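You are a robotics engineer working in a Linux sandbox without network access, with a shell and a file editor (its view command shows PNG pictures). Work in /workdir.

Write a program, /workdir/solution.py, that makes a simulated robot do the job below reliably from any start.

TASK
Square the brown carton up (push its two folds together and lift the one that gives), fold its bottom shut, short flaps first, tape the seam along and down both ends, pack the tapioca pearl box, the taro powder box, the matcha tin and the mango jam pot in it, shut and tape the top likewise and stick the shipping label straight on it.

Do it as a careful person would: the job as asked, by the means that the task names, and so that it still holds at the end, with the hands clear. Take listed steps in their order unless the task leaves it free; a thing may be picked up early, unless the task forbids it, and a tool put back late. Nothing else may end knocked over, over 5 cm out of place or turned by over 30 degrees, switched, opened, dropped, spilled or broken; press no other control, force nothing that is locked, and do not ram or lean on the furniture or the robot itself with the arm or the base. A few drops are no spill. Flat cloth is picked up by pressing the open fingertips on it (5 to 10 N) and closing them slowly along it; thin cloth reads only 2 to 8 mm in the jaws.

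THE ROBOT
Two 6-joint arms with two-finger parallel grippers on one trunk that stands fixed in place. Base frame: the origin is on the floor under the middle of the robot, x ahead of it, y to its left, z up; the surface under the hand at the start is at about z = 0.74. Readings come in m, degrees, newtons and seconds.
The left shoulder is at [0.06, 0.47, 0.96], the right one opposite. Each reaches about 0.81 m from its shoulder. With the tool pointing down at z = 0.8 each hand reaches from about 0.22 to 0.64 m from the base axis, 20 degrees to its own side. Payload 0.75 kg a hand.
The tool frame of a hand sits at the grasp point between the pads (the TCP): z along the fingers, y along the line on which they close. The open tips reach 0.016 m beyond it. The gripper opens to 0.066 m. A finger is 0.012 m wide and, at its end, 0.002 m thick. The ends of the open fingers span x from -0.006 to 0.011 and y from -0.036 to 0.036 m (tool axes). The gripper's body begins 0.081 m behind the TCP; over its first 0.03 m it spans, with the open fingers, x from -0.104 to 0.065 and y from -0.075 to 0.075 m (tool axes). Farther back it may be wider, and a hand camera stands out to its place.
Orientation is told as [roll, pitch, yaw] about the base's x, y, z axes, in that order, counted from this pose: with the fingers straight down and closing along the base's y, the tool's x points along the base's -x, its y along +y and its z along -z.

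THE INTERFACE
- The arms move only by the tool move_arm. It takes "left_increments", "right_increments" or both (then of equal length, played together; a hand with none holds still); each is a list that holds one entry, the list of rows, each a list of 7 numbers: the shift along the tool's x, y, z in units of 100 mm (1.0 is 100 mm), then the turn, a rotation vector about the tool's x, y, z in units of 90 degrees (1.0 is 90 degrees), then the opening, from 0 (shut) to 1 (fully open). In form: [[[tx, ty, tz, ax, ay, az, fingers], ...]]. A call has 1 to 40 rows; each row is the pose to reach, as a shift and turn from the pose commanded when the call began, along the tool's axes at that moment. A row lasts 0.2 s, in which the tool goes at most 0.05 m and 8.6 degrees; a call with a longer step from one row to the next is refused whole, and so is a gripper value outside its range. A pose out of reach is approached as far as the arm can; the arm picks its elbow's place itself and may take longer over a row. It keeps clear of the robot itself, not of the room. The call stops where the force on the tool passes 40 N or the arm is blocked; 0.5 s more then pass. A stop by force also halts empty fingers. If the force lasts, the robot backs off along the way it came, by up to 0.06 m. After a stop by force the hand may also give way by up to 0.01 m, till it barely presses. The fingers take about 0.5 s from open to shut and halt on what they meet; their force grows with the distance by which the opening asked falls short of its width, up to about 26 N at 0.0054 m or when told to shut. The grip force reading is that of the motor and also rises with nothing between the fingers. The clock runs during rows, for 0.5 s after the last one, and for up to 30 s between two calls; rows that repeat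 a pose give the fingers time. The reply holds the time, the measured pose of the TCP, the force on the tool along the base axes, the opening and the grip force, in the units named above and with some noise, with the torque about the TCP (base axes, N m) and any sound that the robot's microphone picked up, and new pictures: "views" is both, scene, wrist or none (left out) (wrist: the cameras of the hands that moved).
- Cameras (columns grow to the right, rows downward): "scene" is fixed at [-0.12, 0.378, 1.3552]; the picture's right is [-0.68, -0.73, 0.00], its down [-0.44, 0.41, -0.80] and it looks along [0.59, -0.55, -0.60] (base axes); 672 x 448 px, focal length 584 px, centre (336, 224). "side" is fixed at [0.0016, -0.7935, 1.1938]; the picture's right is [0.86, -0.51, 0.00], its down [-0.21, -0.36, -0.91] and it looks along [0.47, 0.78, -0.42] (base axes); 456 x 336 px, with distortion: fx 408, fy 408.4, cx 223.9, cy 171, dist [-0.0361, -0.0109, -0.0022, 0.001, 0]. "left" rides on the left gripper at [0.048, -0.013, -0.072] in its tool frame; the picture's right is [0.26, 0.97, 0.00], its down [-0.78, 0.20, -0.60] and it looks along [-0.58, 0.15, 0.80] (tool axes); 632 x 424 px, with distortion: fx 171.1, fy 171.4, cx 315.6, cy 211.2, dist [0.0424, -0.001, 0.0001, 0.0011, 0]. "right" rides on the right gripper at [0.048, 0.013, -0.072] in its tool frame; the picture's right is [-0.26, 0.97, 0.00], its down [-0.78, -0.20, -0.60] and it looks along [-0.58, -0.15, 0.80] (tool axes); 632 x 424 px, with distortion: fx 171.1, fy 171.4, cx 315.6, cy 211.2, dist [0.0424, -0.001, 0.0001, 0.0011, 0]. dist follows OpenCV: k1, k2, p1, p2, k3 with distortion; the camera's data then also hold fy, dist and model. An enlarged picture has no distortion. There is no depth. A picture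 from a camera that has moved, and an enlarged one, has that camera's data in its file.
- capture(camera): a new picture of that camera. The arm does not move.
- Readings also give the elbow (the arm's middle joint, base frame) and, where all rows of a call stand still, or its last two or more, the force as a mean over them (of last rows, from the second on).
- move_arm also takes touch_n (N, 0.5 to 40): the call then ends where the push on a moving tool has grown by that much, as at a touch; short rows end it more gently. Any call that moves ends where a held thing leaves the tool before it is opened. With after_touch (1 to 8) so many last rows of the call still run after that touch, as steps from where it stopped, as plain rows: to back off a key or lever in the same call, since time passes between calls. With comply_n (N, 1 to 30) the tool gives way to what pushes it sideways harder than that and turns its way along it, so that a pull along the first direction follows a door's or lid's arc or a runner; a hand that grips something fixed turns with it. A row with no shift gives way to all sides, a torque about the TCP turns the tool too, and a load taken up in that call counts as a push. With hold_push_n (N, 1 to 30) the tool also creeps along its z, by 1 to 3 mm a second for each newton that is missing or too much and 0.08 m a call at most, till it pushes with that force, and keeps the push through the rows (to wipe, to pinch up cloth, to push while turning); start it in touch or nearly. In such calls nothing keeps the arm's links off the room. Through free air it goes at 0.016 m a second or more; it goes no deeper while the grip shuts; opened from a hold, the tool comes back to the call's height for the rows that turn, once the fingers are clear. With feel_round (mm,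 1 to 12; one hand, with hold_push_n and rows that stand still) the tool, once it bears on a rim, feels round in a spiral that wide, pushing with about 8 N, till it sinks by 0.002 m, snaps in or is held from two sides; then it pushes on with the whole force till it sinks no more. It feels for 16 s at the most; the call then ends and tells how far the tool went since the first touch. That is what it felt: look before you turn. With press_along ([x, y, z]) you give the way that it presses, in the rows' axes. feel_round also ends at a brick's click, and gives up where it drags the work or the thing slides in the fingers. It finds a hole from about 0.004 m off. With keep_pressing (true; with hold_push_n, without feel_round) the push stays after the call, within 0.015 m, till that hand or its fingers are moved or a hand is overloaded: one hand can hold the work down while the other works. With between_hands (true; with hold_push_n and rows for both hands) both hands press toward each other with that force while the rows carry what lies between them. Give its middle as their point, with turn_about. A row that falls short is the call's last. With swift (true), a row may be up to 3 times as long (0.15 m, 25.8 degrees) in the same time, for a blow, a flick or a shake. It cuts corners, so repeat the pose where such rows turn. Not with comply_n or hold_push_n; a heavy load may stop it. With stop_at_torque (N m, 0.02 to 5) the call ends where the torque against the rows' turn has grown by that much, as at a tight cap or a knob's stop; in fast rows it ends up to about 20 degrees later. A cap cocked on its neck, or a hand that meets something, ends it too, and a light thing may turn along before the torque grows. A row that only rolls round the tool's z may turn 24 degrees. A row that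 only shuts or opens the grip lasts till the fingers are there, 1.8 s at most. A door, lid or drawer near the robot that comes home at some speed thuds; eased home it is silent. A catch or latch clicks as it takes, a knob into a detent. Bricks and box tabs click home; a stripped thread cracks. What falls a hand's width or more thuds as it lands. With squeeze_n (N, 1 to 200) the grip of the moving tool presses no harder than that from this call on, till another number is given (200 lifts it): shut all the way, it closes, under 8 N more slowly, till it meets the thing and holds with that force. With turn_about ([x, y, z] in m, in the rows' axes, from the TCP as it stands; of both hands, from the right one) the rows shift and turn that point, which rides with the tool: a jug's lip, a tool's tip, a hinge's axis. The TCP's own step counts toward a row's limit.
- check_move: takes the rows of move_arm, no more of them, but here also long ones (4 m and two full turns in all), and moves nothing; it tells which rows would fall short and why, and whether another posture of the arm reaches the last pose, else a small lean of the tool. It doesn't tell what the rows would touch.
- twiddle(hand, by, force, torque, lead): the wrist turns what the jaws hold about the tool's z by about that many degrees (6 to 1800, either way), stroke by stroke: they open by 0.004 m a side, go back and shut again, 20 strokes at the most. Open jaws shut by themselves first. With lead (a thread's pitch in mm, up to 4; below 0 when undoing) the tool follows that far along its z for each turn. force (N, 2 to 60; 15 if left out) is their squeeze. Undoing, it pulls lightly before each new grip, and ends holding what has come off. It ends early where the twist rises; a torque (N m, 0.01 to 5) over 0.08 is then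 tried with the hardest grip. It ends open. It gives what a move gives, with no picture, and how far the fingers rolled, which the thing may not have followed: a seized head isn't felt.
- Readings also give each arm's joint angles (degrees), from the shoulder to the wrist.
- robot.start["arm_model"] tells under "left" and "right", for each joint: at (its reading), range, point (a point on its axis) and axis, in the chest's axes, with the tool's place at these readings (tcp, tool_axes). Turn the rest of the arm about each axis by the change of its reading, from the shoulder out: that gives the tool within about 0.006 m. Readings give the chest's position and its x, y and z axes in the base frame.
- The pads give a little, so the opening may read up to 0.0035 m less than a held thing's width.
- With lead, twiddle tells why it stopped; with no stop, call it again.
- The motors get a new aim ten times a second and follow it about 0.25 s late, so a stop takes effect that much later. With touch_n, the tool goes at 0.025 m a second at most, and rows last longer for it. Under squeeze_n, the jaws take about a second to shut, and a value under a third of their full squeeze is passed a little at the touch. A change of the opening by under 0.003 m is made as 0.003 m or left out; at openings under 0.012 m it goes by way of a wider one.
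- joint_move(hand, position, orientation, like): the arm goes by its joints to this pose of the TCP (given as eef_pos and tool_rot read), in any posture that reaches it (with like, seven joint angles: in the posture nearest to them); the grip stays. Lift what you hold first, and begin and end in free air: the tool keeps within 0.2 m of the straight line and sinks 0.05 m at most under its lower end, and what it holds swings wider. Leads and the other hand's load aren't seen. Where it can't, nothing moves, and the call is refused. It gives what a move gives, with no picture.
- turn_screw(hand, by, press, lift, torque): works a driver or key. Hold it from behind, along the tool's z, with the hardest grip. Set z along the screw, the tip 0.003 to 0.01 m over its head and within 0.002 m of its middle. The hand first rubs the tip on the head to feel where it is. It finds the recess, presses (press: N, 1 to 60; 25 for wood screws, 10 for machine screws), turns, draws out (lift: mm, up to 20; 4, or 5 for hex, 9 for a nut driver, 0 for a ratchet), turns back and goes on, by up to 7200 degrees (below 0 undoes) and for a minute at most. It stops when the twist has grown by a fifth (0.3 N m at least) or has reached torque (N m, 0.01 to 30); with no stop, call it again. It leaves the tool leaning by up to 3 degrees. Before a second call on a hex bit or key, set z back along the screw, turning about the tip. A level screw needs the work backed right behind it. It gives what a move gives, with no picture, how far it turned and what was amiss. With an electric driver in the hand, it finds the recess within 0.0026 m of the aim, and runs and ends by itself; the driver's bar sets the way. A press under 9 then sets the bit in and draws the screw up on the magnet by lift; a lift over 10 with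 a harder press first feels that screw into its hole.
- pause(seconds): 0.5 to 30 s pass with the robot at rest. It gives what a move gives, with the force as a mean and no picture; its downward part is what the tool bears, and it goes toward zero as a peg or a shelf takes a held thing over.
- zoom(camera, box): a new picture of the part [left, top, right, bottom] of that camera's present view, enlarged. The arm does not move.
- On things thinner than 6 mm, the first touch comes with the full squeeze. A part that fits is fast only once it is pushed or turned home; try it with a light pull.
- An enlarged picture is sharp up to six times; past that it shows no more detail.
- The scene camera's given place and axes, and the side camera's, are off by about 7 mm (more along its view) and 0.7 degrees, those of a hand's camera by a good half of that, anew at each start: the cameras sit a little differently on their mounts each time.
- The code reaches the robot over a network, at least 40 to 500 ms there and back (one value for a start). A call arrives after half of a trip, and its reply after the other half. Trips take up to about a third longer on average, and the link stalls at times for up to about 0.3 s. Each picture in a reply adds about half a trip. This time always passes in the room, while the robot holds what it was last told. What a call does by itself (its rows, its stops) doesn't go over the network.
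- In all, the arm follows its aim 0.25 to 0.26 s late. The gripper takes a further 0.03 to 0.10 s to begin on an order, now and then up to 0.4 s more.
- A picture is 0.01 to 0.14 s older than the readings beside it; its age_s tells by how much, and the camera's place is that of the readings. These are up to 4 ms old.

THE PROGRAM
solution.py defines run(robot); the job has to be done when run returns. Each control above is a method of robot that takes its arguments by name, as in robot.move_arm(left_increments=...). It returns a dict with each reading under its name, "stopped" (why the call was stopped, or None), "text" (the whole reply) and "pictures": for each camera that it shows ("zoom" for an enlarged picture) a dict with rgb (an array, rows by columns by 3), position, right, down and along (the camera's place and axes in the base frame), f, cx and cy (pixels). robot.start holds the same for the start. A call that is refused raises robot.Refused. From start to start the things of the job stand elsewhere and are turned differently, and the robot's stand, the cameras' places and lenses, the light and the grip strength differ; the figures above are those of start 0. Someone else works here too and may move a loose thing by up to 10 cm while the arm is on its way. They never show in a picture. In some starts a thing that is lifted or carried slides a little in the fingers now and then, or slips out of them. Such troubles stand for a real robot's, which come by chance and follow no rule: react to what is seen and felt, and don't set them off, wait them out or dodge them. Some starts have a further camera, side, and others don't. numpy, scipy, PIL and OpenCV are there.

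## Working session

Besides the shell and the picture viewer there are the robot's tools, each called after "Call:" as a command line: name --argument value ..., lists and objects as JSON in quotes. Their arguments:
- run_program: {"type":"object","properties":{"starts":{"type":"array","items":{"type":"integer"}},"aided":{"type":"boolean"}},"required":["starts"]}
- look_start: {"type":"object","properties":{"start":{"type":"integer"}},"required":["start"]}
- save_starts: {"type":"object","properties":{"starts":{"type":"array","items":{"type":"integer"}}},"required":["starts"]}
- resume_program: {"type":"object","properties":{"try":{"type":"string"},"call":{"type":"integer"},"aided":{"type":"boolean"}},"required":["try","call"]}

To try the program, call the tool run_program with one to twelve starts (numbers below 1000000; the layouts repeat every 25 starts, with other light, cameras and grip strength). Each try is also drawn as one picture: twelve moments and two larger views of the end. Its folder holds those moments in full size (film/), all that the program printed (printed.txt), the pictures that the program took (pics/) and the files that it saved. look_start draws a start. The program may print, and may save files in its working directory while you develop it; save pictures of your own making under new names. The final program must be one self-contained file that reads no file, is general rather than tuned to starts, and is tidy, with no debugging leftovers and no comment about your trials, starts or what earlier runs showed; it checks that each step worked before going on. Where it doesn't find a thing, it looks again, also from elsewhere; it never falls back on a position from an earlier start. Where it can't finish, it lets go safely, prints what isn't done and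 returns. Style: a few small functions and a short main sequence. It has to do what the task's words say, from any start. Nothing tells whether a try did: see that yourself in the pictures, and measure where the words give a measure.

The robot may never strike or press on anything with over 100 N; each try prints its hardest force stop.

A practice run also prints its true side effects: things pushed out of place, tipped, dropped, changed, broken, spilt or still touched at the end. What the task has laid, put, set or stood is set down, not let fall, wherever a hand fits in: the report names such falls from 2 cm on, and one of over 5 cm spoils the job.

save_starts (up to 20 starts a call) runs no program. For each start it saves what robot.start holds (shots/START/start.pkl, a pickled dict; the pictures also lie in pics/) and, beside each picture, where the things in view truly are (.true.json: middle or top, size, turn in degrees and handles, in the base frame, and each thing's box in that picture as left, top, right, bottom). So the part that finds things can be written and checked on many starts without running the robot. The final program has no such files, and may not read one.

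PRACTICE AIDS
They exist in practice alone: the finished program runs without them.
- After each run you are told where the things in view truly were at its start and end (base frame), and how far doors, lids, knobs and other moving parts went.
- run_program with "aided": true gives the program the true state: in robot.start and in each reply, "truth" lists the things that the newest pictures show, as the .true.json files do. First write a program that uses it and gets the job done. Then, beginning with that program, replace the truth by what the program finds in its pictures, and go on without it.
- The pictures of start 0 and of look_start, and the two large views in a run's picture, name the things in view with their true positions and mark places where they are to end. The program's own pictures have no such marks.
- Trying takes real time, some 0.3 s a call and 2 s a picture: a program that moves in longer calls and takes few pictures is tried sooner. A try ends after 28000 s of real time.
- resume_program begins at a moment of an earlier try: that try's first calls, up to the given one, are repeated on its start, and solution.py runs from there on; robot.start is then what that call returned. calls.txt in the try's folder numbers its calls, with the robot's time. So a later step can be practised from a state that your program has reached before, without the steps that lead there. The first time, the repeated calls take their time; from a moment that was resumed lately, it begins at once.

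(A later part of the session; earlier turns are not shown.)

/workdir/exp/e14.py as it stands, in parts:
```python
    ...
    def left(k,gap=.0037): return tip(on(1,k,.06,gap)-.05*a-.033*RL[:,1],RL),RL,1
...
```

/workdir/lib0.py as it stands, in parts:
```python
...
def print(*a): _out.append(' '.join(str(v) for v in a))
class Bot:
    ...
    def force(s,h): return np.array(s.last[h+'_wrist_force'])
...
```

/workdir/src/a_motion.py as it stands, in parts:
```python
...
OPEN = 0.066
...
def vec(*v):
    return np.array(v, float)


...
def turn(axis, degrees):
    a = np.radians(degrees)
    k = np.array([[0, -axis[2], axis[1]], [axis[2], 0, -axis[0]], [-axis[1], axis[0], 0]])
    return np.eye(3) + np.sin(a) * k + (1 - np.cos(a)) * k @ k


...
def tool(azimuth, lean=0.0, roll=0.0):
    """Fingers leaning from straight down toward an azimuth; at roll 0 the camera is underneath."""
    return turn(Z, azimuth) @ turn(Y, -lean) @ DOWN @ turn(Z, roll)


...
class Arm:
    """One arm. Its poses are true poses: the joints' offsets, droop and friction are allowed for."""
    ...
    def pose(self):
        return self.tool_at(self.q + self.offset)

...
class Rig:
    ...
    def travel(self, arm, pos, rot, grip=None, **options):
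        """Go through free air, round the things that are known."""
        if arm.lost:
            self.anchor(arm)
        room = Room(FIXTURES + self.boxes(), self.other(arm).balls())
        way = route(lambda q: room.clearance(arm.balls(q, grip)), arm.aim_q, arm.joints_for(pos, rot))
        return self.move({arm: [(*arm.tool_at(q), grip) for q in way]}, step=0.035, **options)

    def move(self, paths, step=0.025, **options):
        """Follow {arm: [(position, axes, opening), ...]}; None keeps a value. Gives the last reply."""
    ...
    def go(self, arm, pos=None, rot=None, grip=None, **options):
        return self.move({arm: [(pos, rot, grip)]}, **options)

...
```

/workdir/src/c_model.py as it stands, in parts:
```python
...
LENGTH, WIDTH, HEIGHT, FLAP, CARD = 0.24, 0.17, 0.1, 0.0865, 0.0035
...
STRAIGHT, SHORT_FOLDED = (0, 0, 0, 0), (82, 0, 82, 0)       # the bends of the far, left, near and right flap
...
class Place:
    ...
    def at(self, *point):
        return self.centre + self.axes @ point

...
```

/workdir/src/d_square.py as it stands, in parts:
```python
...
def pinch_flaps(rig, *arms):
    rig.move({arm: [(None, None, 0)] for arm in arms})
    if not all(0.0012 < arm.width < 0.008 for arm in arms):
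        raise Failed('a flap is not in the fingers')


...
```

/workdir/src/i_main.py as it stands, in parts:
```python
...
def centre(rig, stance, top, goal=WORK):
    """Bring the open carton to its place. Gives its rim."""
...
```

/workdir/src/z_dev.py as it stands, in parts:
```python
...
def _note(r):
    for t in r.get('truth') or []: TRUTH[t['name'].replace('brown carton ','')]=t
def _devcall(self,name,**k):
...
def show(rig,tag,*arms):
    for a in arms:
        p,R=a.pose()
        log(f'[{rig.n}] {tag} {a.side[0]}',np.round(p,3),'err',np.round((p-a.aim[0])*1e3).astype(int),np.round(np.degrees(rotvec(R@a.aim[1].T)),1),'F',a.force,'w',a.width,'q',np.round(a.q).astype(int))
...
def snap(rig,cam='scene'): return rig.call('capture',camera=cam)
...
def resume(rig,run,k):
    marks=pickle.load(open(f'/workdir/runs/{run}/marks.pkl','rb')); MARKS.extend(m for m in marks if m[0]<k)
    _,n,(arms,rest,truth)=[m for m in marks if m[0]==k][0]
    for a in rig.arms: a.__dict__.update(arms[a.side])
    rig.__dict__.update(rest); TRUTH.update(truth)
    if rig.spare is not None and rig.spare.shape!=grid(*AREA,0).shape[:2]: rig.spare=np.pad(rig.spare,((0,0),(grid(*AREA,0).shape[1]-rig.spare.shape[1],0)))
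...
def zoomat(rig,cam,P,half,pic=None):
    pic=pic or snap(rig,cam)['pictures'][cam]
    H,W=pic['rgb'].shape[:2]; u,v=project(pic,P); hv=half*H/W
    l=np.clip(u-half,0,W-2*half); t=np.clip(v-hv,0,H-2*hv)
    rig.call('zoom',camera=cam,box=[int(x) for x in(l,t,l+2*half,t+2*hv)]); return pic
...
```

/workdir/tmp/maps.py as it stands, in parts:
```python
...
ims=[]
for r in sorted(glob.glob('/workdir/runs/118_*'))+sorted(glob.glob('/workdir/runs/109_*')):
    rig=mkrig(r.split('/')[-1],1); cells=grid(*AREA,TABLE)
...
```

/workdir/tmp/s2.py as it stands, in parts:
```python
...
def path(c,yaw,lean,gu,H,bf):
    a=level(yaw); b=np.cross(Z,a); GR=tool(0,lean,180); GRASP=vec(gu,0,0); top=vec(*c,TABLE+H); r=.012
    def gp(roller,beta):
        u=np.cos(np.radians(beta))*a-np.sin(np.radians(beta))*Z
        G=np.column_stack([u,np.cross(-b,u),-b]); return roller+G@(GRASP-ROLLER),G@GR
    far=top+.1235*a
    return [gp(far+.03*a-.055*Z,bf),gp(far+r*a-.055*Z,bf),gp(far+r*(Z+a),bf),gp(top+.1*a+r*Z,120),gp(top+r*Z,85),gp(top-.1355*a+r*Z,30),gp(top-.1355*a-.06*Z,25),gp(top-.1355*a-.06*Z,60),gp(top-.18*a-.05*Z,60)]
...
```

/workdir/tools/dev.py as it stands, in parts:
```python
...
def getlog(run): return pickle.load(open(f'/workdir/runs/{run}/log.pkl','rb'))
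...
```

```bash
cd /workdir && python3 - <<'E'
import sys; sys.path.insert(0,'tools')
from dev import *
L=getlog('122_start414')
def sh(rng):
  for x in L:
    if x['n'] in rng:
        r=x['reply']; out=[x['n'],x['name'],x['site'][-3][0] if len(x['site'])>2 else '']
        for s in ('left','right'):
            a=Arm.__new__(Arm); a.__dict__.update(x['arms'][s])
            p,R=a.pose()
            out+= [s[0],np.round((p-a.aim[0])*1e3).astype(int),np.round(a.force).astype(int),round(a.width*1e3,1)]
        T={t['name'].replace('brown carton ',''):t for t in r.get('truth') or []}
        print(*out, {k:round(t['now']) for k,t in T.items() if 'now' in t and 'bottom' in k}, T.get('brown carton',{}).get('centre'), r.get('stopped'))
sh(range(166,180)); print(); sh(range(226,240))
E
```

```text
166 capture centre l [-1  2  0] [ 2 -1 -1] 33.2 r [-2  0  0] [1 0 1] 33.4 {'left bottom flap': 0, 'back bottom flap': 1, 'front bottom flap': -1, 'right bottom flap': 0} [0.392, -0.091, 0.876] None
167 move_arm fold_short_flaps l [ 0  2 -2] [-6  6  0] 66.0 r [-1  0  0] [0 0 0] 33.4 {'front bottom flap': -1, 'right bottom flap': 0, 'left bottom flap': 0, 'back bottom flap': 1} [0.392, -0.091, 0.876] None
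168 move_arm fold_short_flaps l [0 2 4] [ 2 -1  5] 66.0 r [-1  0  0] [2 1 1] 33.4 {'front bottom flap': 0, 'left bottom flap': 0, 'right bottom flap': 0, 'back bottom flap': 1} [0.392, -0.091, 0.876] None
169 move_arm fold_short l [2 2 3] [ 0 -1 17] 66.0 r [-1  0  0] [1 0 0] 33.4 {'front bottom flap': -2, 'left bottom flap': 0, 'right bottom flap': 0, 'back bottom flap': 1} [0.394, -0.089, 0.876] None
170 move_arm fold_short_flap l [1 3 2] [ 0 -1 17] 66.0 r [ 1  0 -2] [-2 -4  0] 66.0 {'front bottom flap': -2, 'right bottom flap': 0, 'left bottom flap': 0, 'back bottom flap': 1} [0.394, -0.089, 0.876] None
171 move_arm fold_short_flaps l [1 3 2] [ 2 -1 17] 66.0 r [ 1  0 -5] [1 1 1] 66.0 {'right bottom flap': 0, 'front bottom flap': -2, 'left bottom flap': 0, 'back bottom flap': 1} [0.394, -0.089, 0.876] None
172 move_arm fold_short_flap l [1 3 2] [ 2 -1 17] 66.0 r [ 0  0 -7] [0 0 2] 2.4 {'right bottom flap': 0, 'front bottom flap': -2, 'left bottom flap': 0, 'back bottom flap': 1} [0.394, -0.089, 0.876] None
173 move_arm fold_short_flaps l [2 3 2] [ 0  0 16] 66.0 r [-5  0 -5] [-2  1 -1] 2.6 {'right bottom flap': 21, 'front bottom flap': -5, 'back bottom flap': 1, 'left bottom flap': 0} [0.391, -0.092, 0.876] None
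174 move_arm fold_short_flaps l [3 4 3] [ 0  0 16] 66.0 r [-4  2 -4] [-2  1  2] 2.4 {'right bottom flap': 54, 'front bottom flap': -5, 'back bottom flap': 1, 'left bottom flap': 0} [0.392, -0.091, 0.876] None
175 move_arm fold_short_flaps l [3 5 2] [ 1  2 16] 66.0 r [-7  8 12] [-6  2 10] 48.4 {'right bottom flap': 52, 'front bottom flap': -7, 'back bottom flap': 1, 'left bottom flap': 0} [0.392, -0.091, 0.876] None
176 move_arm fold_short_flaps l [10 10  3] [ 2 -3  1] 66.0 r [ 7  8 59] [-1  2  1] 47.5 {'right bottom flap': 66, 'front bottom flap': -4, 'back bottom flap': 1, 'left bottom flap': 0} [0.4, -0.084, 0.876] stopped in row 6 (right hand): the force on the tool passed its limit at 40 N (the readings are from after the stop); the commanded pose is now the measured one
177 move_arm back_off l [1 1 0] [ 1 -2  1] 66.0 r [1 1 2] [0 1 1] 60.5 {'right bottom flap': 60, 'front bottom flap': -3, 'back bottom flap': 1, 'left bottom flap': 0} [0.401, -0.084, 0.876] None
178 move_arm back_off l [1 1 0] [ 1 -3  1] 66.0 r [ 1  1 13] [ 1  1 -3] 60.5 {'front bottom flap': -3, 'right bottom flap': 38, 'back bottom flap': 0, 'left bottom flap': 0} [0.4, -0.085, 0.876] None
179 move_arm back_off l [1 1 0] [ 1 -1  1] 66.0 r [ 1  1 14] [ 0  1 -2] 60.5 {'front bottom flap': -3, 'right bottom flap': 38, 'back bottom flap': 0, 'left bottom flap': 0} [0.4, -0.085, 0.876] None

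226 capture centre l [0 2 3] [0 0 0] 66.0 r [-3 -2  0] [2 0 1] 60.5 {'back bottom flap': 0, 'left bottom flap': 0, 'right bottom flap': 38, 'front bottom flap': -1} [0.397, -0.089, 0.876] None
227 move_arm fold_short_flaps l [-1  0  0] [-6  6  0] 66.0 r [-3 -1  0] [ 1 -1 -1] 60.5 {'front bottom flap': -1, 'right bottom flap': 38, 'left bottom flap': 0, 'back bottom flap': 0} [0.397, -0.089, 0.876] None
228 move_arm fold_short_flaps l [-2  0  4] [ 2 -1  5] 66.0 r [-3 -1  0] [1 0 1] 60.5 {'front bottom flap': -1, 'right bottom flap': 38, 'left bottom flap': 0, 'back bottom flap': 0} [0.397, -0.089, 0.876] None
229 move_arm fold_short l [-1  0  4] [ 3 -3 17] 65.8 r [-3 -1  0] [ 1  0 -1] 60.5 {'front bottom flap': -1, 'right bottom flap': 38, 'left bottom flap': 0, 'back bottom flap': 0} [0.398, -0.087, 0.876] None
230 move_arm fold_short_flap l [-1  1  3] [ 1 -2 17] 65.8 r [0 1 0] [-2 -4 -1] 66.0 {'front bottom flap': -1, 'right bottom flap': 38, 'left bottom flap': 0, 'back bottom flap': 0} [0.399, -0.086, 0.876] None
231 move_arm fold_short_flaps l [-1  1  3] [ 1 -1 18] 65.8 r [-1  1  0] [ 0 -1  2] 66.0 {'right bottom flap': 38, 'front bottom flap': -1, 'left bottom flap': 0, 'back bottom flap': 0} [0.399, -0.086, 0.876] None
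232 move_arm fold_short_flap l [0 1 4] [ 1 -2 18] 65.8 r [-1  1  0] [0 0 2] 0.0 {'right bottom flap': 38, 'front bottom flap': -1, 'left bottom flap': 0, 'back bottom flap': 0} [0.399, -0.086, 0.876] None
233 move_arm fold_short_flaps l [0 1 3] [ 1 -1 16] 65.8 r [-1  0 -2] [-1  1  1] 0.0 {'right bottom flap': 38, 'front bottom flap': -2, 'back bottom flap': 0, 'left bottom flap': 0} [0.399, -0.086, 0.876] None
234 move_arm fold_short_flaps l [0 1 3] [ 0 -2 17] 65.8 r [-1  0 -2] [-1  0  4] 0.0 {'right bottom flap': 69, 'front bottom flap': -5, 'back bottom flap': 0, 'left bottom flap': 0} [0.397, -0.089, 0.876] None
235 move_arm fold_short_flaps l [1 2 3] [ 2 -2 16] 66.0 r [1 0 3] [-1  1  3] 47.3 {'right bottom flap': 72, 'front bottom flap': -7, 'back bottom flap': 0, 'left bottom flap': 0} [0.397, -0.089, 0.876] None
236 move_arm fold_short_flaps l [2 3 3] [ 0  0 16] 66.0 r [ 3 -6 -5] [ 3 -2  6] 46.9 {'right bottom flap': 135, 'front bottom flap': -6, 'back bottom flap': 0, 'left bottom flap': 0} [0.398, -0.088, 0.876] None
237 pause fold_short l [1 2 2] [ 1 -1 16] 66.0 r [ 1 -5 -7] [2 0 4] 46.9 {'right bottom flap': 137, 'front bottom flap': -6, 'back bottom flap': 0, 'left bottom flap': 0} [0.398, -0.088, 0.876] None
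238 move_arm fold_short_flaps l [1 2 3] [ 2  0 17] 66.0 r [ 2 -1  1] [ 1  0 -3] 47.1 {'front bottom flap': -6, 'right bottom flap': 83, 'back bottom flap': 0, 'left bottom flap': 0} [0.398, -0.088, 0.876] None
239 move_arm fold_short_flap l [1 2 3] [ 1  0 17] 66.0 r [-1  0  2] [ 0  1 -1] 47.1 {'front bottom flap': -6, 'right bottom flap': 83, 'back bottom flap': 0, 'left bottom flap': 0} [0.398, -0.088, 0.876] None
```

```bash
cd /workdir && cat > tmp/trail175.py <<'E'
import sys; sys.path.insert(0,'tools')
from dev import *
import glob,os
rows=[]
for d in sorted(glob.glob('runs/11[0-9]_*')+glob.glob('runs/122_*')):
    if not os.path.exists(d+'/log.pkl'): continue
    try: L=getlog(os.path.basename(d))
    except Exception as e: continue
    for i,x in enumerate(L):
        if x['name']=='pause' and any(s[0]=='fold_short_flap' for s in x['site']):
            t=[]
            for y in L[i-4:i+1]:
                a=Arm.__new__(Arm); a.__dict__.update(y['arms']['right'])
                t.append(np.linalg.norm(a.pose()[0]-a.aim[0])*1e3)
            rows.append((os.path.basename(d),x['n'],*t))
T=np.array([r[2:] for r in rows]); print(len(T))
print(np.percentile(T,[50,90,99,100],axis=0).round(1))
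for r in rows:
    if r[4]>8 or r[5]>16: print(r[:2],np.round(r[2:],1))
E
python3 tmp/trail175.py
```

```text
102
[[ 5.5  4.6  4.6  7.7  9.5]
 [ 7.2  6.5 14.4  9.4 10.9]
 [ 7.9  8.5 16.2 10.9 11.5]
 [ 9.   8.6 16.7 11.3 11.7]]
('111_start1', 174) [ 4.8  3.5  9.8  8.3 10.4]
('111_start11', 174) [ 5.2  6.1 15.1  7.9 10.1]
('111_start16', 174) [ 5.   4.6 13.8  8.3  9.7]
('111_start22', 202) [ 5.   4.8 11.8  7.6  7.3]
('111_start5', 174) [ 6.8  5.3 16.2  9.8 11.7]
('111_start7', 189) [ 4.5  3.3 12.9  7.7 10.1]
('112_start1', 177) [ 4.7  4.  10.5  8.   9.7]
('112_start16', 177) [ 6.2  4.3 16.2  9.2  9.1]
('112_start22', 198) [ 4.4  4.1 12.7  7.9  9.6]
('112_start5', 177) [ 6.   5.5 16.7 11.3 11.5]
('113_start16', 177) [ 5.   3.4 14.4  7.4  9.9]
('113_start22', 192) [ 7.3  6.8 15.   8.6 10. ]
('114_start12', 197) [ 5.3  5.2 16.1  8.5  9.3]
('114_start310', 177) [ 3.8  2.6 11.7  6.9 10.4]
('114_start4', 193) [ 7.2  6.5 16.1  9.2 10.5]
('114_start7', 192) [ 3.7  2.4  9.9  9.6 10.1]
('118_start1', 177) [ 4.9  4.3 11.8  8.6  9.2]
('118_start11', 183) [ 5.   5.  14.2 10.8 11.4]
('118_start15', 216) [ 4.1  4.2 14.2  9.4  9.4]
('118_start17', 177) [ 4.1  2.8 13.5  7.3  9.5]
('118_start20', 177) [ 6.   4.8 14.2  8.4  9.8]
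('118_start22', 198) [ 7.4  7.5 16.2  9.5 10.3]
('118_start24', 212) [ 3.8  2.6 12.8  7.9  9.7]
('118_start310', 183) [ 5.1  4.5 12.4  8.1  8.5]
('118_start6', 278) [ 4.3  4.  14.8  7.9  9.4]
('118_start7', 192) [ 4.5  3.2 12.5  8.9 10.6]
('118_start9', 177) [ 4.9  4.6 13.4  8.6  8.8]
('122_start400', 189) [ 4.1  4.4 14.1  9.6 11.1]
('122_start413', 177) [ 5.1  4.1 15.8 10.9 11.3]
('122_start416', 183) [ 5.4  4.6 13.6  8.8 10.7]
```

```bash
cd /workdir && cat src/_head.txt src/i_main.py src/f_goods.py
```

```text
"""Squares, tapes, packs, seals and labels a carton with two arms.

The hand cameras find each thing by fitting the outline of its model to the pictures. The arms are soft, so forces
are made by aiming past what the tool touches. The job is the list STEPS at the end of the file.
"""


# ---------------------------------------------------------------- the job

TRIES = 4


def back_off(rig, arms):
    """Put back what is in a hand, open the fingers and lift the hands clear."""
    for arm in arms:
        arm.push = 0 * Z
    for arm in arms[::-1]:
        with suppress(Failed, rig.robot.Refused):
            if arm.source and arm.width > 0.015:
                put(rig, arm, *arm.source, way=[0.1 * Z])
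        arm.unload()
        pos, rot = arm.pose()
        clear = pos + 0.06 * unit(Z - rot[:, 2])
        for goal in (pos, clear, vec(*clear[:2], max(clear[2], 0.97))):
            with suppress(Failed, rig.robot.Refused):
                rig.go(arm, goal, grip=min(1, arm.width / OPEN + 0.2) if goal is pos else None, step=0.015)


def attempt(rig, step, *arguments, arms=None):
    """If the step fails, these arms (or both) back off and look round, and it is tried again."""
    for tries in range(TRIES):
        try:
            if tries and rig.spare is not None:
                look_round(rig, arms or rig.arms)
            return step(rig, *arguments)
        except Exception as trouble:
            rig.note('RETRY', repr(trouble))
            back_off(rig, arms or rig.arms)
            if tries == TRIES - 1:
                raise
            print(f'Trying again: {trouble}.')


def make_room(rig):
    """Move the tape gun and the goods out of the way, and choose where to open the carton."""
    bring_gun(rig, GUN_REST)
    flat, goal = rig.places['carton'], opening_place(rig)
    swept = [box(place.at(0, -0.085, 0), place.axes, (0.285, 0.42, 0.2))
             for place in (flat.toward(goal, t) for t in (0.4, 0.7, 1))]
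    clear_way(rig, swept + [box(goal.at(0, 0.1, 0), goal.axes, (0.285, 0.09, 0.2)),
                            box((0.45, -0.25, TABLE), np.eye(3), (0.6, 0.51, 0.2))])
    rig.places['opening'] = goal
    rig.note('goal', goal.numbers())


def open_carton(rig):
    flat = drag_flat(rig, rig.places['opening'])
    push_folds(rig, flat)


def stand_sleeve(rig):
    model = carton_model('lying', rig.places['carton'], 55)
    lying = find_carton(rig, model, rig.arms)
    angle = model.numbers[3] + 10
    corner = WORK.at(*(0.06 * X - slant(angle))) + ROOMY
    stand_up(rig, lying, upper_edge(angle), HEIGHT + 2 * FLAP, Place(corner, WORK.yaw - 90))
    rig.places['carton'] = Place(WORK.centre + ROOMY, WORK.yaw)


def square_up(rig):
    angle = 62
    for _ in range(3):
        model = carton_model('on its flaps', rig.places['carton'], angle)
        place = find_carton(rig, model, rig.arms)
        if abs(model.numbers[3] - 90) < 5:
            return
        overbend(rig, rim_of(place, 'on its flaps'), model.numbers[3])
        rig.places['carton'], angle = WORK, 90
    raise Failed('the carton does not stay square')


def centre(rig, stance, top, goal=WORK):
    """Bring the open carton to its place. Gives its rim."""
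    for _ in range(3):
        place = find_carton(rig, carton_model(stance, rig.places['carton'], top=top), rig.arms)
        if place.near(goal, 0.012, 3):
            break
        slide(rig, rim_of(place, stance), rim_of(goal, stance))
        rig.places['carton'] = goal
    return rim_of(place, stance)


def fold_short(rig, stance):
    fold_short_flaps(rig, centre(rig, stance, STRAIGHT), 128 if stance == 'upright' else 138)


def seal(rig, stance):
    """Fold the long flaps and tape them; the right hand ends with the gun."""
    fresh = 'long' not in rig.bent
    if fresh:
        rim = centre(rig, stance, SHORT_FOLDED)
        hold_short_flaps(rig, rim)
        rig.bent.add('long')
    else:
        rim = rim_of(find_carton(rig, carton_model(stance, rig.places['carton'], top=AJAR), rig.arms), stance)
    fold_long_flaps(rig, rim, fresh)
    place = find_carton(rig, carton_model(stance, rig.places['carton'], top=SHUT), [rig.right])
    top, astride = rim_of(place, stance).shifted(0, 0, CARD), rig.left.aim
    attempt(rig, take_gun, top, arms=[rig.right])
    if rig.left.lost:                   # a stop slackens both arms
        rig.anchor(rig.left)
        rig.go(rig.left, *astride, step=0.005)
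        bear_down(rig, rig.left, 18)
    lay_tape(rig, top)
    lift_off(rig, rig.left, 0.06)


def return_gun(rig):
    put_gun_down(rig, rig.places['home of the gun'])


def lay_on_end(rig):
    place = find_carton(rig, carton_model('on its flaps', rig.places['carton'], top=SHUT), rig.arms)
    rig.places['carton'] = tip_over(rig, rim_of(place, 'on its flaps').shifted(0, 0, CARD))


def stand_carton(rig):
    lying = find_carton(rig, carton_model('on its end', rig.places['carton']), rig.arms)
    stand_up(rig, lying, vec(-0.129, 0, 0.2452), 0.1825, PACK.shifted(0.1217, 0, 0))
    rig.places['carton'], rig.bent = PACK, set()


def label_place(rig):
    """On the left long flap, beside the seam."""
    place = find_carton(rig, carton_model('upright', rig.places['carton'], top=SHUT), rig.arms)
    return rim_of(place, 'upright').shifted(0, 0.041, CARD)


def stick_label(rig):
    goal = label_place(rig)
    label = locate(rig, 'label', [look(rig, rig.left)]).shifted(0, 0, LABEL_HEIGHT)
    azimuth = max(range(-20, 21, 4), key=lambda azimuth: min(
        margin(rig.left.joints_for(*pose[:2])) - abs(azimuth) / 4
        for pose in label_poses(label, PEEL, azimuth, 72) + label_poses(goal, LAY, azimuth, 66)))
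    rig.note('azimuth', azimuth)
    take_label(rig, label_poses(label, PEEL, azimuth, 72))
    if agrees(rig, label_model(label), 0.5, [rig.left]):
        raise Failed('the label is still on the feeder')
    lay_label(rig, goal, label_poses(goal, LAY, azimuth, 66))
    goal = label_place(rig)
    model = label_model(goal)
    if not agrees(rig, model, 0.5) or not spot(model.numbers).near(spot(goal.numbers()), 0.03, 6):
        raise Failed('the label is not straight on the carton')


STEPS = [('find the things', survey),
         ('make room on the table', make_room),
         ('open the flat carton', open_carton),
         ('stand it bottom up', stand_sleeve),
         ('square it', square_up),
         ('fold the short bottom flaps', fold_short, 'on its flaps'),
         ('shut and tape the bottom', seal, 'on its flaps'),
         ('lay the tape gun aside', put_gun_down),
         ('tip the carton over', lay_on_end),
         ('stand it upright', stand_carton),
         ('bring it into place', centre, 'upright', STRAIGHT, PACK),
         *((f'pack the {name}', pack, name) for name in GOODS),
         ('fold the short top flaps', fold_short, 'upright'),
         ('shut and tape the top', seal, 'upright'),
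         ('put the tape gun back', return_gun),
         ('stick the label on', stick_label)]


def run(robot):
    rig = Rig(robot)
    for done, (_, step, *arguments) in enumerate(STEPS):
        try:
            attempt(rig, step, *arguments)
        except Exception as trouble:
            print(f'Gave up: {trouble}. Not done: ' + '; '.join(text for text, *_ in STEPS[done:]) + '.')
            return
    print('The carton is packed, taped and labelled.')


# ---------------------------------------------------------------- the goods

BITE = 0.007                            # from the top of a thing down to the grasp point
PACKING = 15, 180                       # the lean and roll with which a hand fits into the carton
STYLES = list(product((0, 15, 30, 38, 45, 52), (0, 180), (0, 0.025, -0.025), (0, 13, -13, 21, -21)))
SLOTS = (1, 1), (1, -1), (-1, 1), (-1, -1)      # far or near, left or right
ASIDE = range(260, 501, 40), range(100, 381, 40), range(-90, 90, 30)        # x, y and yaw of spots out of the way
HANDY = range(280, 461, 20), range(-60, 61, 15), range(0, 61, 15)           # and of spots that both hands reach
ANYWHERE = range(280, 481, 50), range(-40, 361, 50), range(0, 360, 30)


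def hold(name, place, spin, lean, roll, off_middle=0, swing=0, tip=0):
    """The pose of a hand that holds one of the goods across its width, and has tipped it forward by that much.
    What has fallen over is held near an upper edge. Lean, roll, off_middle and swing are the style of a grip."""
    half, axes = vec(*SIZES[name]) / 2, place.axes @ turn(Z, spin) @ turn(Y, tip)
    point = vec(off_middle, 0, half[2] - BITE) if name in GOODS else (np.maximum(half, 0.027) - 0.022) * (Z - X)
    pos = place.at(0, 0, half[0 if tip else 2]) + axes @ (point - 0.011 * np.sin(np.radians(swing)) * Y)
    return pos, axes @ turn(X, swing) @ tool(0, lean, roll)


def bulk(name, place):
    """One of the goods as balls."""
    half = vec(*SIZES[name]) / 2
    return np.array([(*place.at(*(half * Z + end * np.maximum(half - 0.026, 0))), 0.033) for end in (-1, 1)])


def free_spots(rig, name, xs, ys, yaws, merit=1.0):
    """(merit, place) for the places at which the thing has room."""
    room, places = Room(rig.boxes(name)), [spot(n) for n in product(xs, ys, [0] if is_round(name) else yaws)]
    gaps = [min(room.clearance(bulk(name, place)), spare(rig, bulk(name, place)) - 0.025) for place in places]
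    return [(min(merit, gap / 0.025), place) for gap, place in zip(gaps, places) if gap > 0]


def best_grip(rig, arm, name, place, style):
    """(ease, grip) for the best of the grips of this style."""
    def ease(grip):
        pos, rot = hold(name, place, *grip)
        return rig.ease(arm, [(pos + up * Z, rot) for up in (0, 0.025, 0.048, 0.07)], name), grip

    spins = range(0, 360, 15) if is_round(name) else (0, 180) if ' box' in name else (0,)
    return max(ease((spin, *style)) for spin in spins)


def plan_carry(rig, name, spots, tip):
    """The best arm, grip, spot and grip at that spot, for bringing a thing to one of the spots."""
    styles = [style for style in STYLES if style[0] >= 0.4 * tip and (name in BOXES or not style[2])]
    takes = [(*best_grip(rig, arm, name, rig.places[name], style), arm) for arm in rig.arms for style in styles]
    takes = [(take * (1 - abs(grip[3]) / 0.035) * (1 - abs(grip[4]) / 30), grip, arm)
             for take, grip, arm in takes if take > 0]
    best, plan = 0, None
    for take, grip, arm in sorted(takes, key=lambda take: 0.002 * take[1][1] - take[0]):
        for merit, place in sorted(spots, key=lambda spot: -spot[0]):
            if take * merit > 1.1 * best:
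                leave, last_grip = best_grip(rig, arm, name, place, (*grip[1:4], 0, tip))
                if take * min(merit, leave) > best:
                    best, plan = take * min(merit, leave), (arm, grip, place, last_grip)
    if not plan:
        raise Failed(f'the {name} is out of reach')
    return plan


def shut_on(rig, arm, name, width):
    if arm.trail() > 0.01:
        raise Failed(f'something is in the way of the hand at the {name}')
    rig.go(arm, grip=0)
    if abs(arm.width - width) > 0.006:
        raise Failed(f'the {name} is not in the fingers')


def pick(rig, arm, name, grip):
    park(rig, rig.other(arm))
    pos, rot = hold(name, rig.places[name], *grip)
    rig.travel(arm, pos + 0.07 * Z, rot, 1)
    place = confirm(rig, arm, name)
    pos, rot = hold(name, place, *grip)
    rig.go(arm, pos + 0.05 * Z, rot)
    rig.go(arm, pos, step=0.012)
    shut_on(rig, arm, name, SIZES[name][1])
    del rig.things[name]
    arm.load = [(*rot.T @ (ball[:3] - pos), ball[3]) for ball in bulk(name, place)]
    arm.weight, arm.source = (1.3, np.zeros(3)), (pos, rot)
    rig.go(arm, pos + 0.07 * Z)


def put(rig, arm, pos, rot, way=(0.07 * Z,)):
    """Come down by way of these offsets, let go and go back."""
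    rig.travel(arm, pos + way[0], rot)
    rig.move({arm: [(pos + offset, rot, None) for offset in (*way[1:], 0.015 * Z)]}, step=0.012)
    arm.unload()
    rig.go(arm, pos, step=0.005)
    rig.go(arm, grip=1)
    rig.move({arm: [(pos + offset, rot, None) for offset in way[::-1]]}, step=0.02)


def shift(rig, name, spots, then=None):
    """Bring a thing to one of the spots; a quarter turn on the way makes it lie as `then`."""
    arm, grip, place, last_grip = plan_carry(rig, name, spots, 90 if then else 0)
    rig.note('plan', name, arm.side, grip, place.numbers(), last_grip)
    pick(rig, arm, name, grip)
    put(rig, arm, *hold(name, place, *last_grip))
    then = then or name
    rig.places[then] = Place(place.centre, place.yaw + last_grip[0] + 90 * (SIZES[then][1] != SIZES[name][1]))
    locate(rig, then, [look(rig, arm)])


def bring_in_reach(rig, name, arms, style, area, least):
    """Shift a thing, unless one of these arms can take it in this style where it is."""
    def ease(place):
        return max(best_grip(rig, arm, name, place, style)[0] for arm in arms)

    if ease(rig.places[name]) < least:
        shift(rig, name, [(min(merit, ease(place)), place) for merit, place in free_spots(rig, name, *area)])


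def set_upright(rig, name):
    """If it has fallen over, turn it back by quarter turns."""
    for lie, then in pairwise(reversed(LIES[name])):
        if lie in rig.things:
            bring_in_reach(rig, lie, rig.arms, (52, 0), ANYWHERE, 0.9)
            shift(rig, lie, free_spots(rig, lie, *ANYWHERE), then)


def clear_way(rig, zone):
    """Move the goods that are in the zone aside, if need be from hand to hand by way of the table."""
    for name in GOODS:
        set_upright(rig, name)
    for _ in range(10):
        blocking = [name for name in GOODS if Room(zone).clearance(bulk(name, rig.places[name])) < 0]
        if not blocking:
            return
        name = max(blocking, key=lambda name: rig.places[name].centre[1])
        shift(rig, name, free_spots(rig, name, *ASIDE) + free_spots(rig, name, *HANDY, 0.2))
    raise Failed('there is no room for the carton')


def fetch(rig, name):
    """Take one of the goods with the right hand's packing grip."""
    set_upright(rig, name)
    bring_in_reach(rig, name, [rig.right], PACKING, HANDY, 0.4)
    ease, grip = best_grip(rig, rig.right, name, rig.places[name], PACKING)
    if ease < 0:
        raise Failed(f'the {name} is out of reach')
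    pick(rig, rig.right, name, grip)


def slot_place(carton, end, side):
    return carton.shifted(0.055 * end, 0.036 * side, 2 * CARD)


def slot_poses(name, carton, end, side):
    """The hand is nearly as wide as the carton: it swings its fingers aside and threads in end by end.
    Gives its last pose and the offsets on the way there."""
    _, width, height = SIZES[name]
    swing = turn(X, 15 * side)
    pos = vec(end * 0.055, side * 0.012, 2 * CARD) + swing @ vec(0, side * width / 2, height - BITE)
    way = [carton.axes @ vec(0, side * out, up) for out, up in
           ((0.002, 0.21), (0.002, 0.08), (-0.009, 0.068), (-0.009, 0.04), (0, 0.03))]
    return carton.at(*pos), carton.axes @ swing @ tool(90 - 90 * end, *PACKING), way


def within(carton, place):
    return (np.abs(carton.axes.T @ (place.centre - carton.centre))[:2] < (LENGTH / 2, WIDTH / 2)).all()


def seen_inside(rig, name, carton, end, side):
    """Look into the carton, from both its ends if need be."""
    views = []
    for over, ways in ((end, [name]), (-end, LIES[name])):
        pos, rot, way = slot_poses(name, carton, over, side)
        rig.travel(rig.right, pos + way[0], rot, 1)
        views.append(look(rig, rig.right))
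        for lie in ways:
            model = thing_model(lie, slot_place(carton, end, side))
            if spotted(rig, views, model, LOOKS[lie][1]) and within(carton, spot(model.numbers)):
                rig.note('inside', lie, model)
                rig.places[name] = spot(model.numbers)
                return True
    return False


def pack(rig, name):
    """Set one of the goods in the first free quarter of the carton, unless it has slipped in already."""
    carton = find_carton(rig, carton_model('upright', rig.places['carton']), rig.arms)
    taken = Room(FIXTURES[1:] + [b for other in rig.packed for b in solid(other, rig.places[other])])
    slot = max(SLOTS, key=lambda slot: min(-0.003, taken.clearance(bulk(name, slot_place(carton, *slot)))))
    if any(lie in rig.things and not within(carton, rig.places[lie]) for lie in LIES[name]):
        fetch(rig, name)
        put(rig, rig.right, *slot_poses(name, carton, *slot))
    forget(rig, LIES[name])
    if not seen_inside(rig, name, carton, *slot):
        raise Failed(f'the {name} is not in the carton')
    rig.packed.append(name)
```

```bash
cd /workdir && cat > tmp/trail176.py <<'E'
import sys; sys.path.insert(0,'tools')
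from dev import *
import glob,os
for d in sorted(glob.glob('runs/118_*')+glob.glob('runs/122_*')):
    L=getlog(os.path.basename(d))
    k=0
    for i,x in enumerate(L):
        if x['name']=='pause' and any(s[0]=='fold_short_flap' for s in x['site']):
            k+=1
            if k not in (1,3): continue
            out=[os.path.basename(d)[4:],k]
            for y in L[i-3:i]:
                a=Arm.__new__(Arm); a.__dict__.update(y['arms']['right'])
                T={t['name'].replace('brown carton ',''):t for t in y['reply'].get('truth') or []}
                w='bottom' if k==1 else 'top'
                out+=['|',np.round((a.pose()[0]-a.aim[0])*1e3).astype(int),round(a.force[2]),[round(T[f'{s} {w} flap']['now']) if f'{s} {w} flap' in T else None for s in('right','left','front','back')]]
            print(*out)
E
python3 tmp/trail176.py
```

```text
start1 1 | [-3  0 -3] 2 [54, 0, -5, 1] | [-5  5  9] 6 [58, 0, -6, 1] | [ 2 -5 -6] 7 [137, 0, -7, 1]
start1 3 | [-2 -2 -3] 1 [0, 54, -4, 0] | [-4  0 -1] 0 [0, 73, -4, 0] | [ 0 -4 -1] 14 [None, 125, -4, 0]
start11 1 | [-3  1 -4] 2 [54, 0, -5, 0] | [-5  7 11] 10 [56, 0, -6, 0] | [ 5 -6 -7] 4 [137, 0, -7, 0]
start11 3 | [-3  0 -3] 1 [0, 54, -3, 0] | [-3 -1 -2] 0 [0, 75, -3, 0] | [ 4 -6 -1] 12 [None, 125, -3, 0]
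start15 1 | [-3  0 -3] 2 [54, 0, -5, 0] | [-4  7 12] 8 [56, 0, -7, 0] | [ 3 -6 -6] 5 [137, 0, -8, 0]
start15 3 | [-4  1 -3] 1 [0, 54, -3, 1] | [-3 -1 -1] 2 [0, 75, -3, 1] | [ 3 -6 -2] 12 [None, 125, -3, 1]
start17 1 | [-2  1 -2] 2 [54, 0, -4, 0] | [-4  6 12] 8 [57, 0, -6, 0] | [ 3 -5 -5] 5 [136, 0, -7, 0]
start17 3 | [-2  0 -2] 0 [-1, 53, -3, 0] | [-3  0 -1] 0 [-1, 73, -4, 0] | [ 1 -3 -2] 10 [None, 125, -4, 0]
start20 1 | [-4  1 -3] 1 [53, 0, -5, 0] | [-6  7 11] 11 [55, 0, -6, 0] | [ 1 -5 -6] 5 [138, 0, -7, 0]
start20 3 | [-5  0 -3] 2 [0, 53, -4, 0] | [-4  0 -2] 1 [0, 75, -4, 0] | [ 3 -5 -1] 14 [None, 125, -4, 0]
start22 1 | [-6  2 -3] 2 [54, 0, -5, 0] | [-7  8 12] 9 [53, 0, -8, 0] | [ 3 -5 -7] 5 [138, 0, -8, 0]
start22 3 | [-6  0 -3] 2 [0, 54, -4, 0] | [-4  0  0] 1 [0, 74, -4, 0] | [ 3 -6 -1] 14 [None, 125, -4, 0]
start24 1 | [-2  0 -2] 3 [54, 0, -4, 1] | [-4  5 11] 8 [57, 0, -6, 1] | [ 1 -5 -6] 4 [141, 0, -7, 1]
start24 3 | [-3  1 -2] 2 [0, 54, -5, 0] | [-4  1  1] 1 [0, 74, -5, 0] | [ 5 -4  0] 12 [None, 125, -5, 0]
start3 1 | [-2  0 -2] 3 [54, 0, -4, 1] | [-3  4  6] 4 [65, 0, -5, 1] | [ 3 -6 -4] 7 [139, 0, -6, 1]
start3 3 | [-3  1 -1] 1 [0, 53, -5, 0] | [-3 -1  0] 1 [0, 74, -6, 0] | [ 4 -3 -1] 16 [None, 125, -6, 0]
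start310 1 | [-3  1 -3] 3 [53, 0, -3, 0] | [-5  6 10] 10 [58, 0, -5, 0] | [ 4 -5 -5] 8 [140, 0, -6, 0]
start310 3 | [-4  1 -3] 1 [0, 53, -4, 0] | [-2 -2 -3] 2 [0, 76, -4, 0] | [ 2 -5 -2] 14 [None, 125, -4, 0]
start6 1 | [-3  2 -2] 4 [54, 0, -5, 0] | [-4  7 12] 9 [56, 0, -7, 0] | [ 3 -5 -6] 6 [138, 0, -8, 0]
start6 3 | [-4  2 -2] 4 [0, 54, -4, 0] | [-2  1  0] 2 [0, 76, -5, 0] | [ 6 -4 -1] 14 [None, 125, -4, 0]
start7 1 | [-1  1 -3] 4 [54, 0, -4, 1] | [-4  6 10] 7 [56, 0, -6, 1] | [ 4 -5 -6] 7 [138, 0, -6, 1]
start7 3 | [-1 -1 -2] 2 [0, 54, -4, 0] | [-3  1  1] 2 [0, 73, -4, 0] | [ 3 -3  1] 14 [None, 125, -4, 0]
start9 1 | [-3  1 -3] 2 [54, 0, -3, 0] | [-5  7 10] 10 [57, 0, -5, 0] | [ 4 -6 -5] 7 [135, 0, -6, 0]
start9 3 | [-5  0 -3] 1 [0, 54, -4, 0] | [-3 -2 -2] 2 [0, 76, -4, 0] | [ 2 -4 -2] 15 [None, 125, -4, 0]
start400 1 | [-3  1 -3] 3 [54, 0, -5, 1] | [-6  6 11] 10 [56, 0, -8, 1] | [ 4 -6 -6] 6 [137, 0, -8, 1]
start400 3 | [-4  1 -2] 2 [0, 54, -3, 0] | [-2 -1  0] 3 [0, 75, -4, 0] | [ 5 -6 -2] 11 [None, 125, -4, 0]
start413 1 | [-3  1 -3] 4 [53, 0, -4, 0] | [-5  8 12] 8 [53, 0, -6, 0] | [ 4 -6 -8] 5 [140, 0, -7, 0]
start413 3 | [-6  1 -3] 3 [0, 54, -3, 0] | [-2  0 -2] 2 [0, 77, -4, 0] | [ 4 -4 -2] 13 [None, 125, -4, 0]
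start414 1 | [-1  0 -2] 4 [69, 0, -5, 0] | [1 0 3] 3 [72, 0, -7, 0] | [ 3 -6 -5] 6 [135, 0, -6, 0]
start414 3 | [-2 -1 -2] 2 [0, 54, -3, 0] | [-3  0  0] 1 [0, 72, -4, 0] | [ 2 -4  0] 13 [None, 125, -4, 0]
start416 1 | [-3  0 -3] 3 [54, 0, -5, 0] | [-5  6 11] 5 [56, 0, -7, 0] | [ 2 -6 -6] 5 [138, 0, -7, 0]
start416 3 | [-4 -1 -4] 3 [1, 54, -4, 0] | [-3 -1 -2] 3 [1, 75, -5, 0] | [ 5 -4 -2] 11 [None, 125, -4, 0]
```

```bash
cd /workdir && cat tools/mk.sh tools/zooms.py; sed -n 1,60p src/c_model.py | grep -n "LENGTH\|FLAP\|CARD\|WORK" | head; grep -n "^WORK\|^PACK\|^ROOMY" src/*.py; grep -n "def pinch_flaps" -A14 src/*.py; grep -n "def rim_of" -A6 src/*.py; grep -n "def project" -A12 src/*.py
```

```text
#!/bin/bash
cd /workdir; cat src/[a-y]_*.py src/z_dev.py "$@" > solution.py; python3 -m py_compile solution.py
# zooms.py OUT PATTERN : the inspection close-ups of these runs
import sys,glob,os
sys.path.insert(0,'/workdir/tools'); from mont import mont
from PIL import Image
import numpy as np
ims=[];labs=[]
for d in sorted(glob.glob('/workdir/runs/'+sys.argv[2])):
    fs=sorted(glob.glob(d+'/pics/*zoom*.png'),key=lambda f:int(os.path.basename(f).split('_')[0]))[-3:]
    for k in range(3):
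        im=np.array(Image.open(fs[k]).convert('RGB').resize((210,141),Image.LANCZOS)) if k<len(fs) else np.zeros((141,210,3),np.uint8)
        ims.append(np.clip(im*(200/max(60,np.percentile(im,95))),0,255).astype(np.uint8)); labs.append(d.split('start')[1]+' '+('far','near','top')[k])
mont(ims,sys.argv[1],6,1,labs)
5:LENGTH, WIDTH, HEIGHT, FLAP, CARD = 0.24, 0.17, 0.1, 0.0865, 0.0035
12:    'lying': (np.column_stack([-Y, Z, -X]), CARD, STRAIGHT),
56:    walls = [(X * LENGTH, short, WIDTH), (short * WIDTH, -X, LENGTH),
57:             (-X * LENGTH, -short, WIDTH), (-short * WIDTH, X, LENGTH)]
60:        middle, hinge = (across + CARD * out) / 2, HEIGHT / 2 + (0.0005 if k % 2 else -0.003)
src/d_square.py:5:WORK = Place((0.34, -0.162, TABLE), -38)        # where both hands reach all of the carton
src/d_square.py:6:PACK = Place((0.35, -0.2, TABLE), -25)          # where the right hand reaches all of its inside
src/d_square.py:7:ROOMY = 0.04 * X                                # a skewed carton stands further out, clear of the robot
src/f_goods.py:6:PACKING = 15, 180                       # the lean and roll with which a hand fits into the carton
src/d_square.py:141:def pinch_flaps(rig, *arms):
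src/d_square.py-142-    rig.move({arm: [(None, None, 0)] for arm in arms})
src/d_square.py-143-    if not all(0.0012 < arm.width < 0.008 for arm in arms):
src/d_square.py-144-        raise Failed('a flap is not in the fingers')
src/d_square.py-145-
src/d_square.py-146-
src/d_square.py-147-def stand_up(rig, lying, edge, depth, goal):
src/d_square.py-148-    """Pinch the upper flap of a lying carton and stand the carton up with that flap on top.
src/d_square.py-149-
src/d_square.py-150-    edge: where to take the flap; depth: from there to the carton's far end; goal: that point's place at the
src/d_square.py-151-    end, with x pointing out of the carton.
src/d_square.py-152-    """
src/d_square.py-153-    arm, bite = rig.right, 0.04
src/d_square.py-154-    rig.travel(arm, *lying.pose(edge - 0.02 * PINCH[:, 2], turn(Y, 22) @ PINCH, 1))
src/d_square.py-155-    rig.move({arm: [lying.pose(edge + bite * X, PINCH)]}, step=0.012)
src/d_square.py:11:def rim_of(place, stance):
src/d_square.py-12-    """The frame of a standing carton at the height of its upper folds."""
src/d_square.py-13-    return place.shifted(0, 0, STANCES[stance][1] + HEIGHT / 2)
src/d_square.py-14-
src/d_square.py-15-
src/d_square.py-16-def slant(angle):
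src/d_square.py-17-    """From the middle of a standing carton to the middle of its left wall, if its corners have this angle."""
src/b_camera.py:23:def project(cam, points):
src/b_camera.py-24-    d = np.asarray(points) - cam['position']
src/b_camera.py-25-    depth = np.maximum(d @ cam['along'], 1e-3)
src/b_camera.py-26-    x, y = d @ cam['right'] / depth, d @ cam['down'] / depth
src/b_camera.py-27-    if 'dist' in cam:
src/b_camera.py-28-        k1, k2, p1, p2, _ = cam['dist']
src/b_camera.py-29-        r2 = np.minimum(x * x + y * y, 8)
src/b_camera.py-30-        scale = 1 + k1 * r2 + k2 * r2 * r2
src/b_camera.py-31-        x, y = (x * scale + 2 * p1 * x * y + p2 * (r2 + 2 * x * x),
src/b_camera.py-32-                y * scale + p1 * (r2 + 2 * y * y) + 2 * p2 * x * y)
src/b_camera.py-33-    return np.stack([cam['f'] * x + cam['cx'], cam.get('fy', cam['f']) * y + cam['cy']], -1)
src/b_camera.py-34-
src/b_camera.py-35-
```

```bash
cd /workdir && sed -n 50,75p src/c_model.py; cat > exp/catch.py <<'E'
def main(rig):
    resume(rig,'122_start414',5)
    rim=centre(rig,'on its flaps',STRAIGHT)
    pos, rot, _ = rim.pose(vec(0, 0.064, FLAP + 0.0065), tool(-80, 85))
    rig.travel(rig.left, pos + 0.03 * Z, rot, 1)
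    rig.go(rig.left, pos, step=0.01)
    rig.left.push = -14 * Z
    rig.move({rig.left: [(pos, None, None), (pos + rim.axes @ Y * 0.006, None, None)]})
    end=-1
    arm, upright = rig.right, tool(90, 29)
    hinge = vec(end * LENGTH / 2, 0.03, -CARD)
    def bend(angle): return turn(Y, -end * angle)
    def pinch(angle, reach=0.056): return rim.pose(hinge + bend(angle) @ vec(end * CARD / 2, 0, reach), bend(angle) @ upright)
    def press(angle, lean=0, width=0.048):
        tips = hinge + bend(angle) @ vec(end * CARD, 0, 0.056) - bend(lean) @ X * end * width / 2
        return rim.pose(tips, bend(lean) @ upright, width / OPEN)
    rig.travel(arm, *pinch(0, 0.11)[:2], 1)
    rig.move({arm: [pinch(0)]}, step=0.012)
    pinch_flaps(rig, arm)
    for angles in ((8, 16, 24), (32, 40, 48, 56)):
        rig.move({arm: [pinch(angle) for angle in angles]}, step=0.015)
    arm.push = rim.axes @ bend(60) @ X * -end * 4
    way=[pinch(57)] + [press(56 + 18 * t ** 0.7, 56 * (1 - t), 0.01 + 0.038 * min(1, 1.3 * t)) for t in np.arange(1, 13) / 12]
    for k in range(0,13,2):
        rig.move({arm: way[max(0,k-1):k+1]}); show(rig,f'k{k}',arm); angles()
        if k in (0,6,12): zoomat(rig,'scene',rim.at(-.08,0,.05),70)
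    snap(rig,'right'); snap(rig,'left')
    with suppress(Exception): zoomat(rig,'side',rim.at(-.08,0,.05),60)
E
tools/mk.sh exp/catch.py
```

```text
    return [(origin + axes @ centre, axes @ own, half) for centre, own, half in boxes]


def carton_boxes(stance, place, angle, top, bottom):
    """Walls and flaps. The place of a lying carton is the middle of the long wall on which it lies."""
    boxes, short = [], level(angle)
    walls = [(X * LENGTH, short, WIDTH), (short * WIDTH, -X, LENGTH),
             (-X * LENGTH, -short, WIDTH), (-short * WIDTH, X, LENGTH)]
    for k, (across, along, length) in enumerate(walls):
        out = vec(along[1], -along[0], 0)
        middle, hinge = (across + CARD * out) / 2, HEIGHT / 2 + (0.0005 if k % 2 else -0.003)
        boxes.append(box(middle, np.column_stack([along, out, Z]), (length, CARD, 2 * hinge)))
        for side, bend in ((1, top[k]), (-1, bottom[k])):
            axes = turn(along, -side * bend) @ np.column_stack([along, out, side * Z])
            boxes.append(box(middle + side * hinge * Z + axes[:, 2] * FLAP / 2, axes, (length - 0.004, CARD, FLAP)))
    axes, height, _ = STANCES[stance]
    middle = height * Z + (stance == 'lying') * axes @ short * WIDTH / 2
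    return placed(boxes, place.at(*middle), place.axes @ axes)


def carton_model(stance, place, angle=90, top=STRAIGHT):
    """Its numbers are the place, the angle of the corners and the bends of the upper and lower flaps."""
    def build(n):
        return [(carton_boxes(stance, spot(n), n[3], n[4:8], n[8:]), 'card', 'table white cream slate purple green')]
    return Model(build, (*place.numbers(), angle, *top, *STANCES[stance][2]), (20, 20, 10, 10, *[5] * 4, *[2] * 4))
```

Call:
resume_program --try "122_start414" --call 160 --aided true

```text
start 414: the program ran to its end; ended at 439 s after 15 calls; force stops 0; side effects: parcel right bottom is still touched; parcel front bottom is still touched; picture: runs/123_start414/film.png
truly, at the start (base frame, m): brown carton middle [0.34, -0.072, 0.742], turned -79.0 degrees; tapioca pearl box middle [0.343, 0.202, 0.76], turned -176.0 degrees; brown carton inside top [0.296, -0.08, 0.828], turned -79.0 degrees; taro powder box middle [0.416, 0.121, 0.758], turned 164.0 degrees; matcha tin middle [0.392, 0.292, 0.76], turned 3.0 degrees; mango jam pot middle [0.489, 0.29, 0.76], turned -67.0 degrees; shipping label middle [0.548, 0.142, 0.815], turned -93.0 degrees; brown carton left wall middle [0.333, -0.037, 0.749], turned to 2.0 degrees (shut 90.0, open 0.0); brown carton left top flap middle [0.421, -0.02, 0.749], turned to 0.0 degrees (shut 90.0, open 0.0); brown carton front top flap middle [0.432, -0.054, 0.742], turned to 0.0 degrees (shut 90.0, open 0.0); brown carton left bottom flap middle [0.245, -0.054, 0.749], turned to 0.0 degrees (shut 90.0, open 0.0); brown carton front bottom flap middle [0.247, -0.089, 0.742], turned to 0.0 degrees (shut 90.0, open 0.0); brown carton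 back wall middle [0.371, -0.239, 0.752], turned to 178.0 degrees (shut 90.0, open 0.0); brown carton back top flap middle [0.463, -0.221, 0.752], turned to 0.0 degrees (shut 90.0, open 0.0); brown carton back bottom flap middle [0.279, -0.256, 0.752], turned to 0.0 degrees (shut 90.0, open 0.0); label feeder middle [0.574, 0.141, 0.777], turned -93.0 degrees
truly, at the end (base frame, m): brown carton middle [0.392, -0.091, 0.876], turned 143.0 degrees; tapioca pearl box middle [0.343, 0.202, 0.76], turned -176.0 degrees; brown carton inside top [0.34, -0.159, 0.921], turned 143.0 degrees; taro powder box middle [0.416, 0.121, 0.758], turned 164.0 degrees; matcha tin middle [0.392, 0.292, 0.76], turned 3.0 degrees; mango jam pot middle [0.489, 0.29, 0.76], turned -67.0 degrees; shipping label middle [0.548, 0.142, 0.815], turned -93.0 degrees; brown carton right bottom flap middle [0.274, -0.108, 0.947], turned to 56.7 degrees (shut 90.0, open 0.0); brown carton front bottom flap middle [0.395, -0.087, 0.97], turned to -4.9 degrees (shut 90.0, open 0.0); brown carton right wall middle [0.244, -0.087, 0.877], turned to 91.0 degrees (shut 90.0, open 0.0); brown carton back bottom flap middle [0.29, -0.23, 0.971], turned to 0.9 degrees (shut 90.0, open 0.0); brown carton back wall middle [0.289, -0.23, 0.877], turned to 89.0 degrees (shut 90.0, open 0.0); brown carton left bottom flap middle [0.438, -0.234, 0.967], turned to 0.4 degrees (shut 90.0, open 0.0); brown carton right top flap middle [0.245, -0.087, 0.787], turned to 1.3 degrees (shut 90.0, open 0.0); brown carton front top flap middle [0.392, -0.091, 0.783], turned to 0.2 degrees (shut 90.0, open 0.0); brown carton left wall middle [0.438, -0.235, 0.877], turned to 91.0 degrees (shut 90.0, open 0.0)
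truly, parts that move: brown carton left wall turns from 90 (shut) to 0 (open) degrees: 2 at the start, 2 to 135 on the way, 91 at the end; brown carton left top flap turns from 90 (shut) to 0 (open) degrees: 0 at the start, 0 to 0 on the way, 0 at the end; brown carton front top flap turns from 90 (shut) to 0 (open) degrees: 0 at the start, -3.4 to 0.6 on the way, 0.2 at the end; brown carton left bottom flap turns from 90 (shut) to 0 (open) degrees: 0 at the start, 0 to 0.5 on the way, 0.4 at the end; brown carton front bottom flap turns from 90 (shut) to 0 (open) degrees: 0 at the start, -5 to 1.5 on the way, -4.9 at the end; brown carton back wall turns from 90 (shut) to 0 (open) degrees: 178 at the start, 45 to 178 on the way, 89 at the end; brown carton back top flap turns from 90 (shut) to 0 (open) degrees: 0 at the start, -0.3 to 0 on the way, -0 at the end; brown carton back bottom flap turns from 90 (shut) to 0 (open) degrees: 0 at the start, -4.5 to 1 on the way, 0.9 at the end
```

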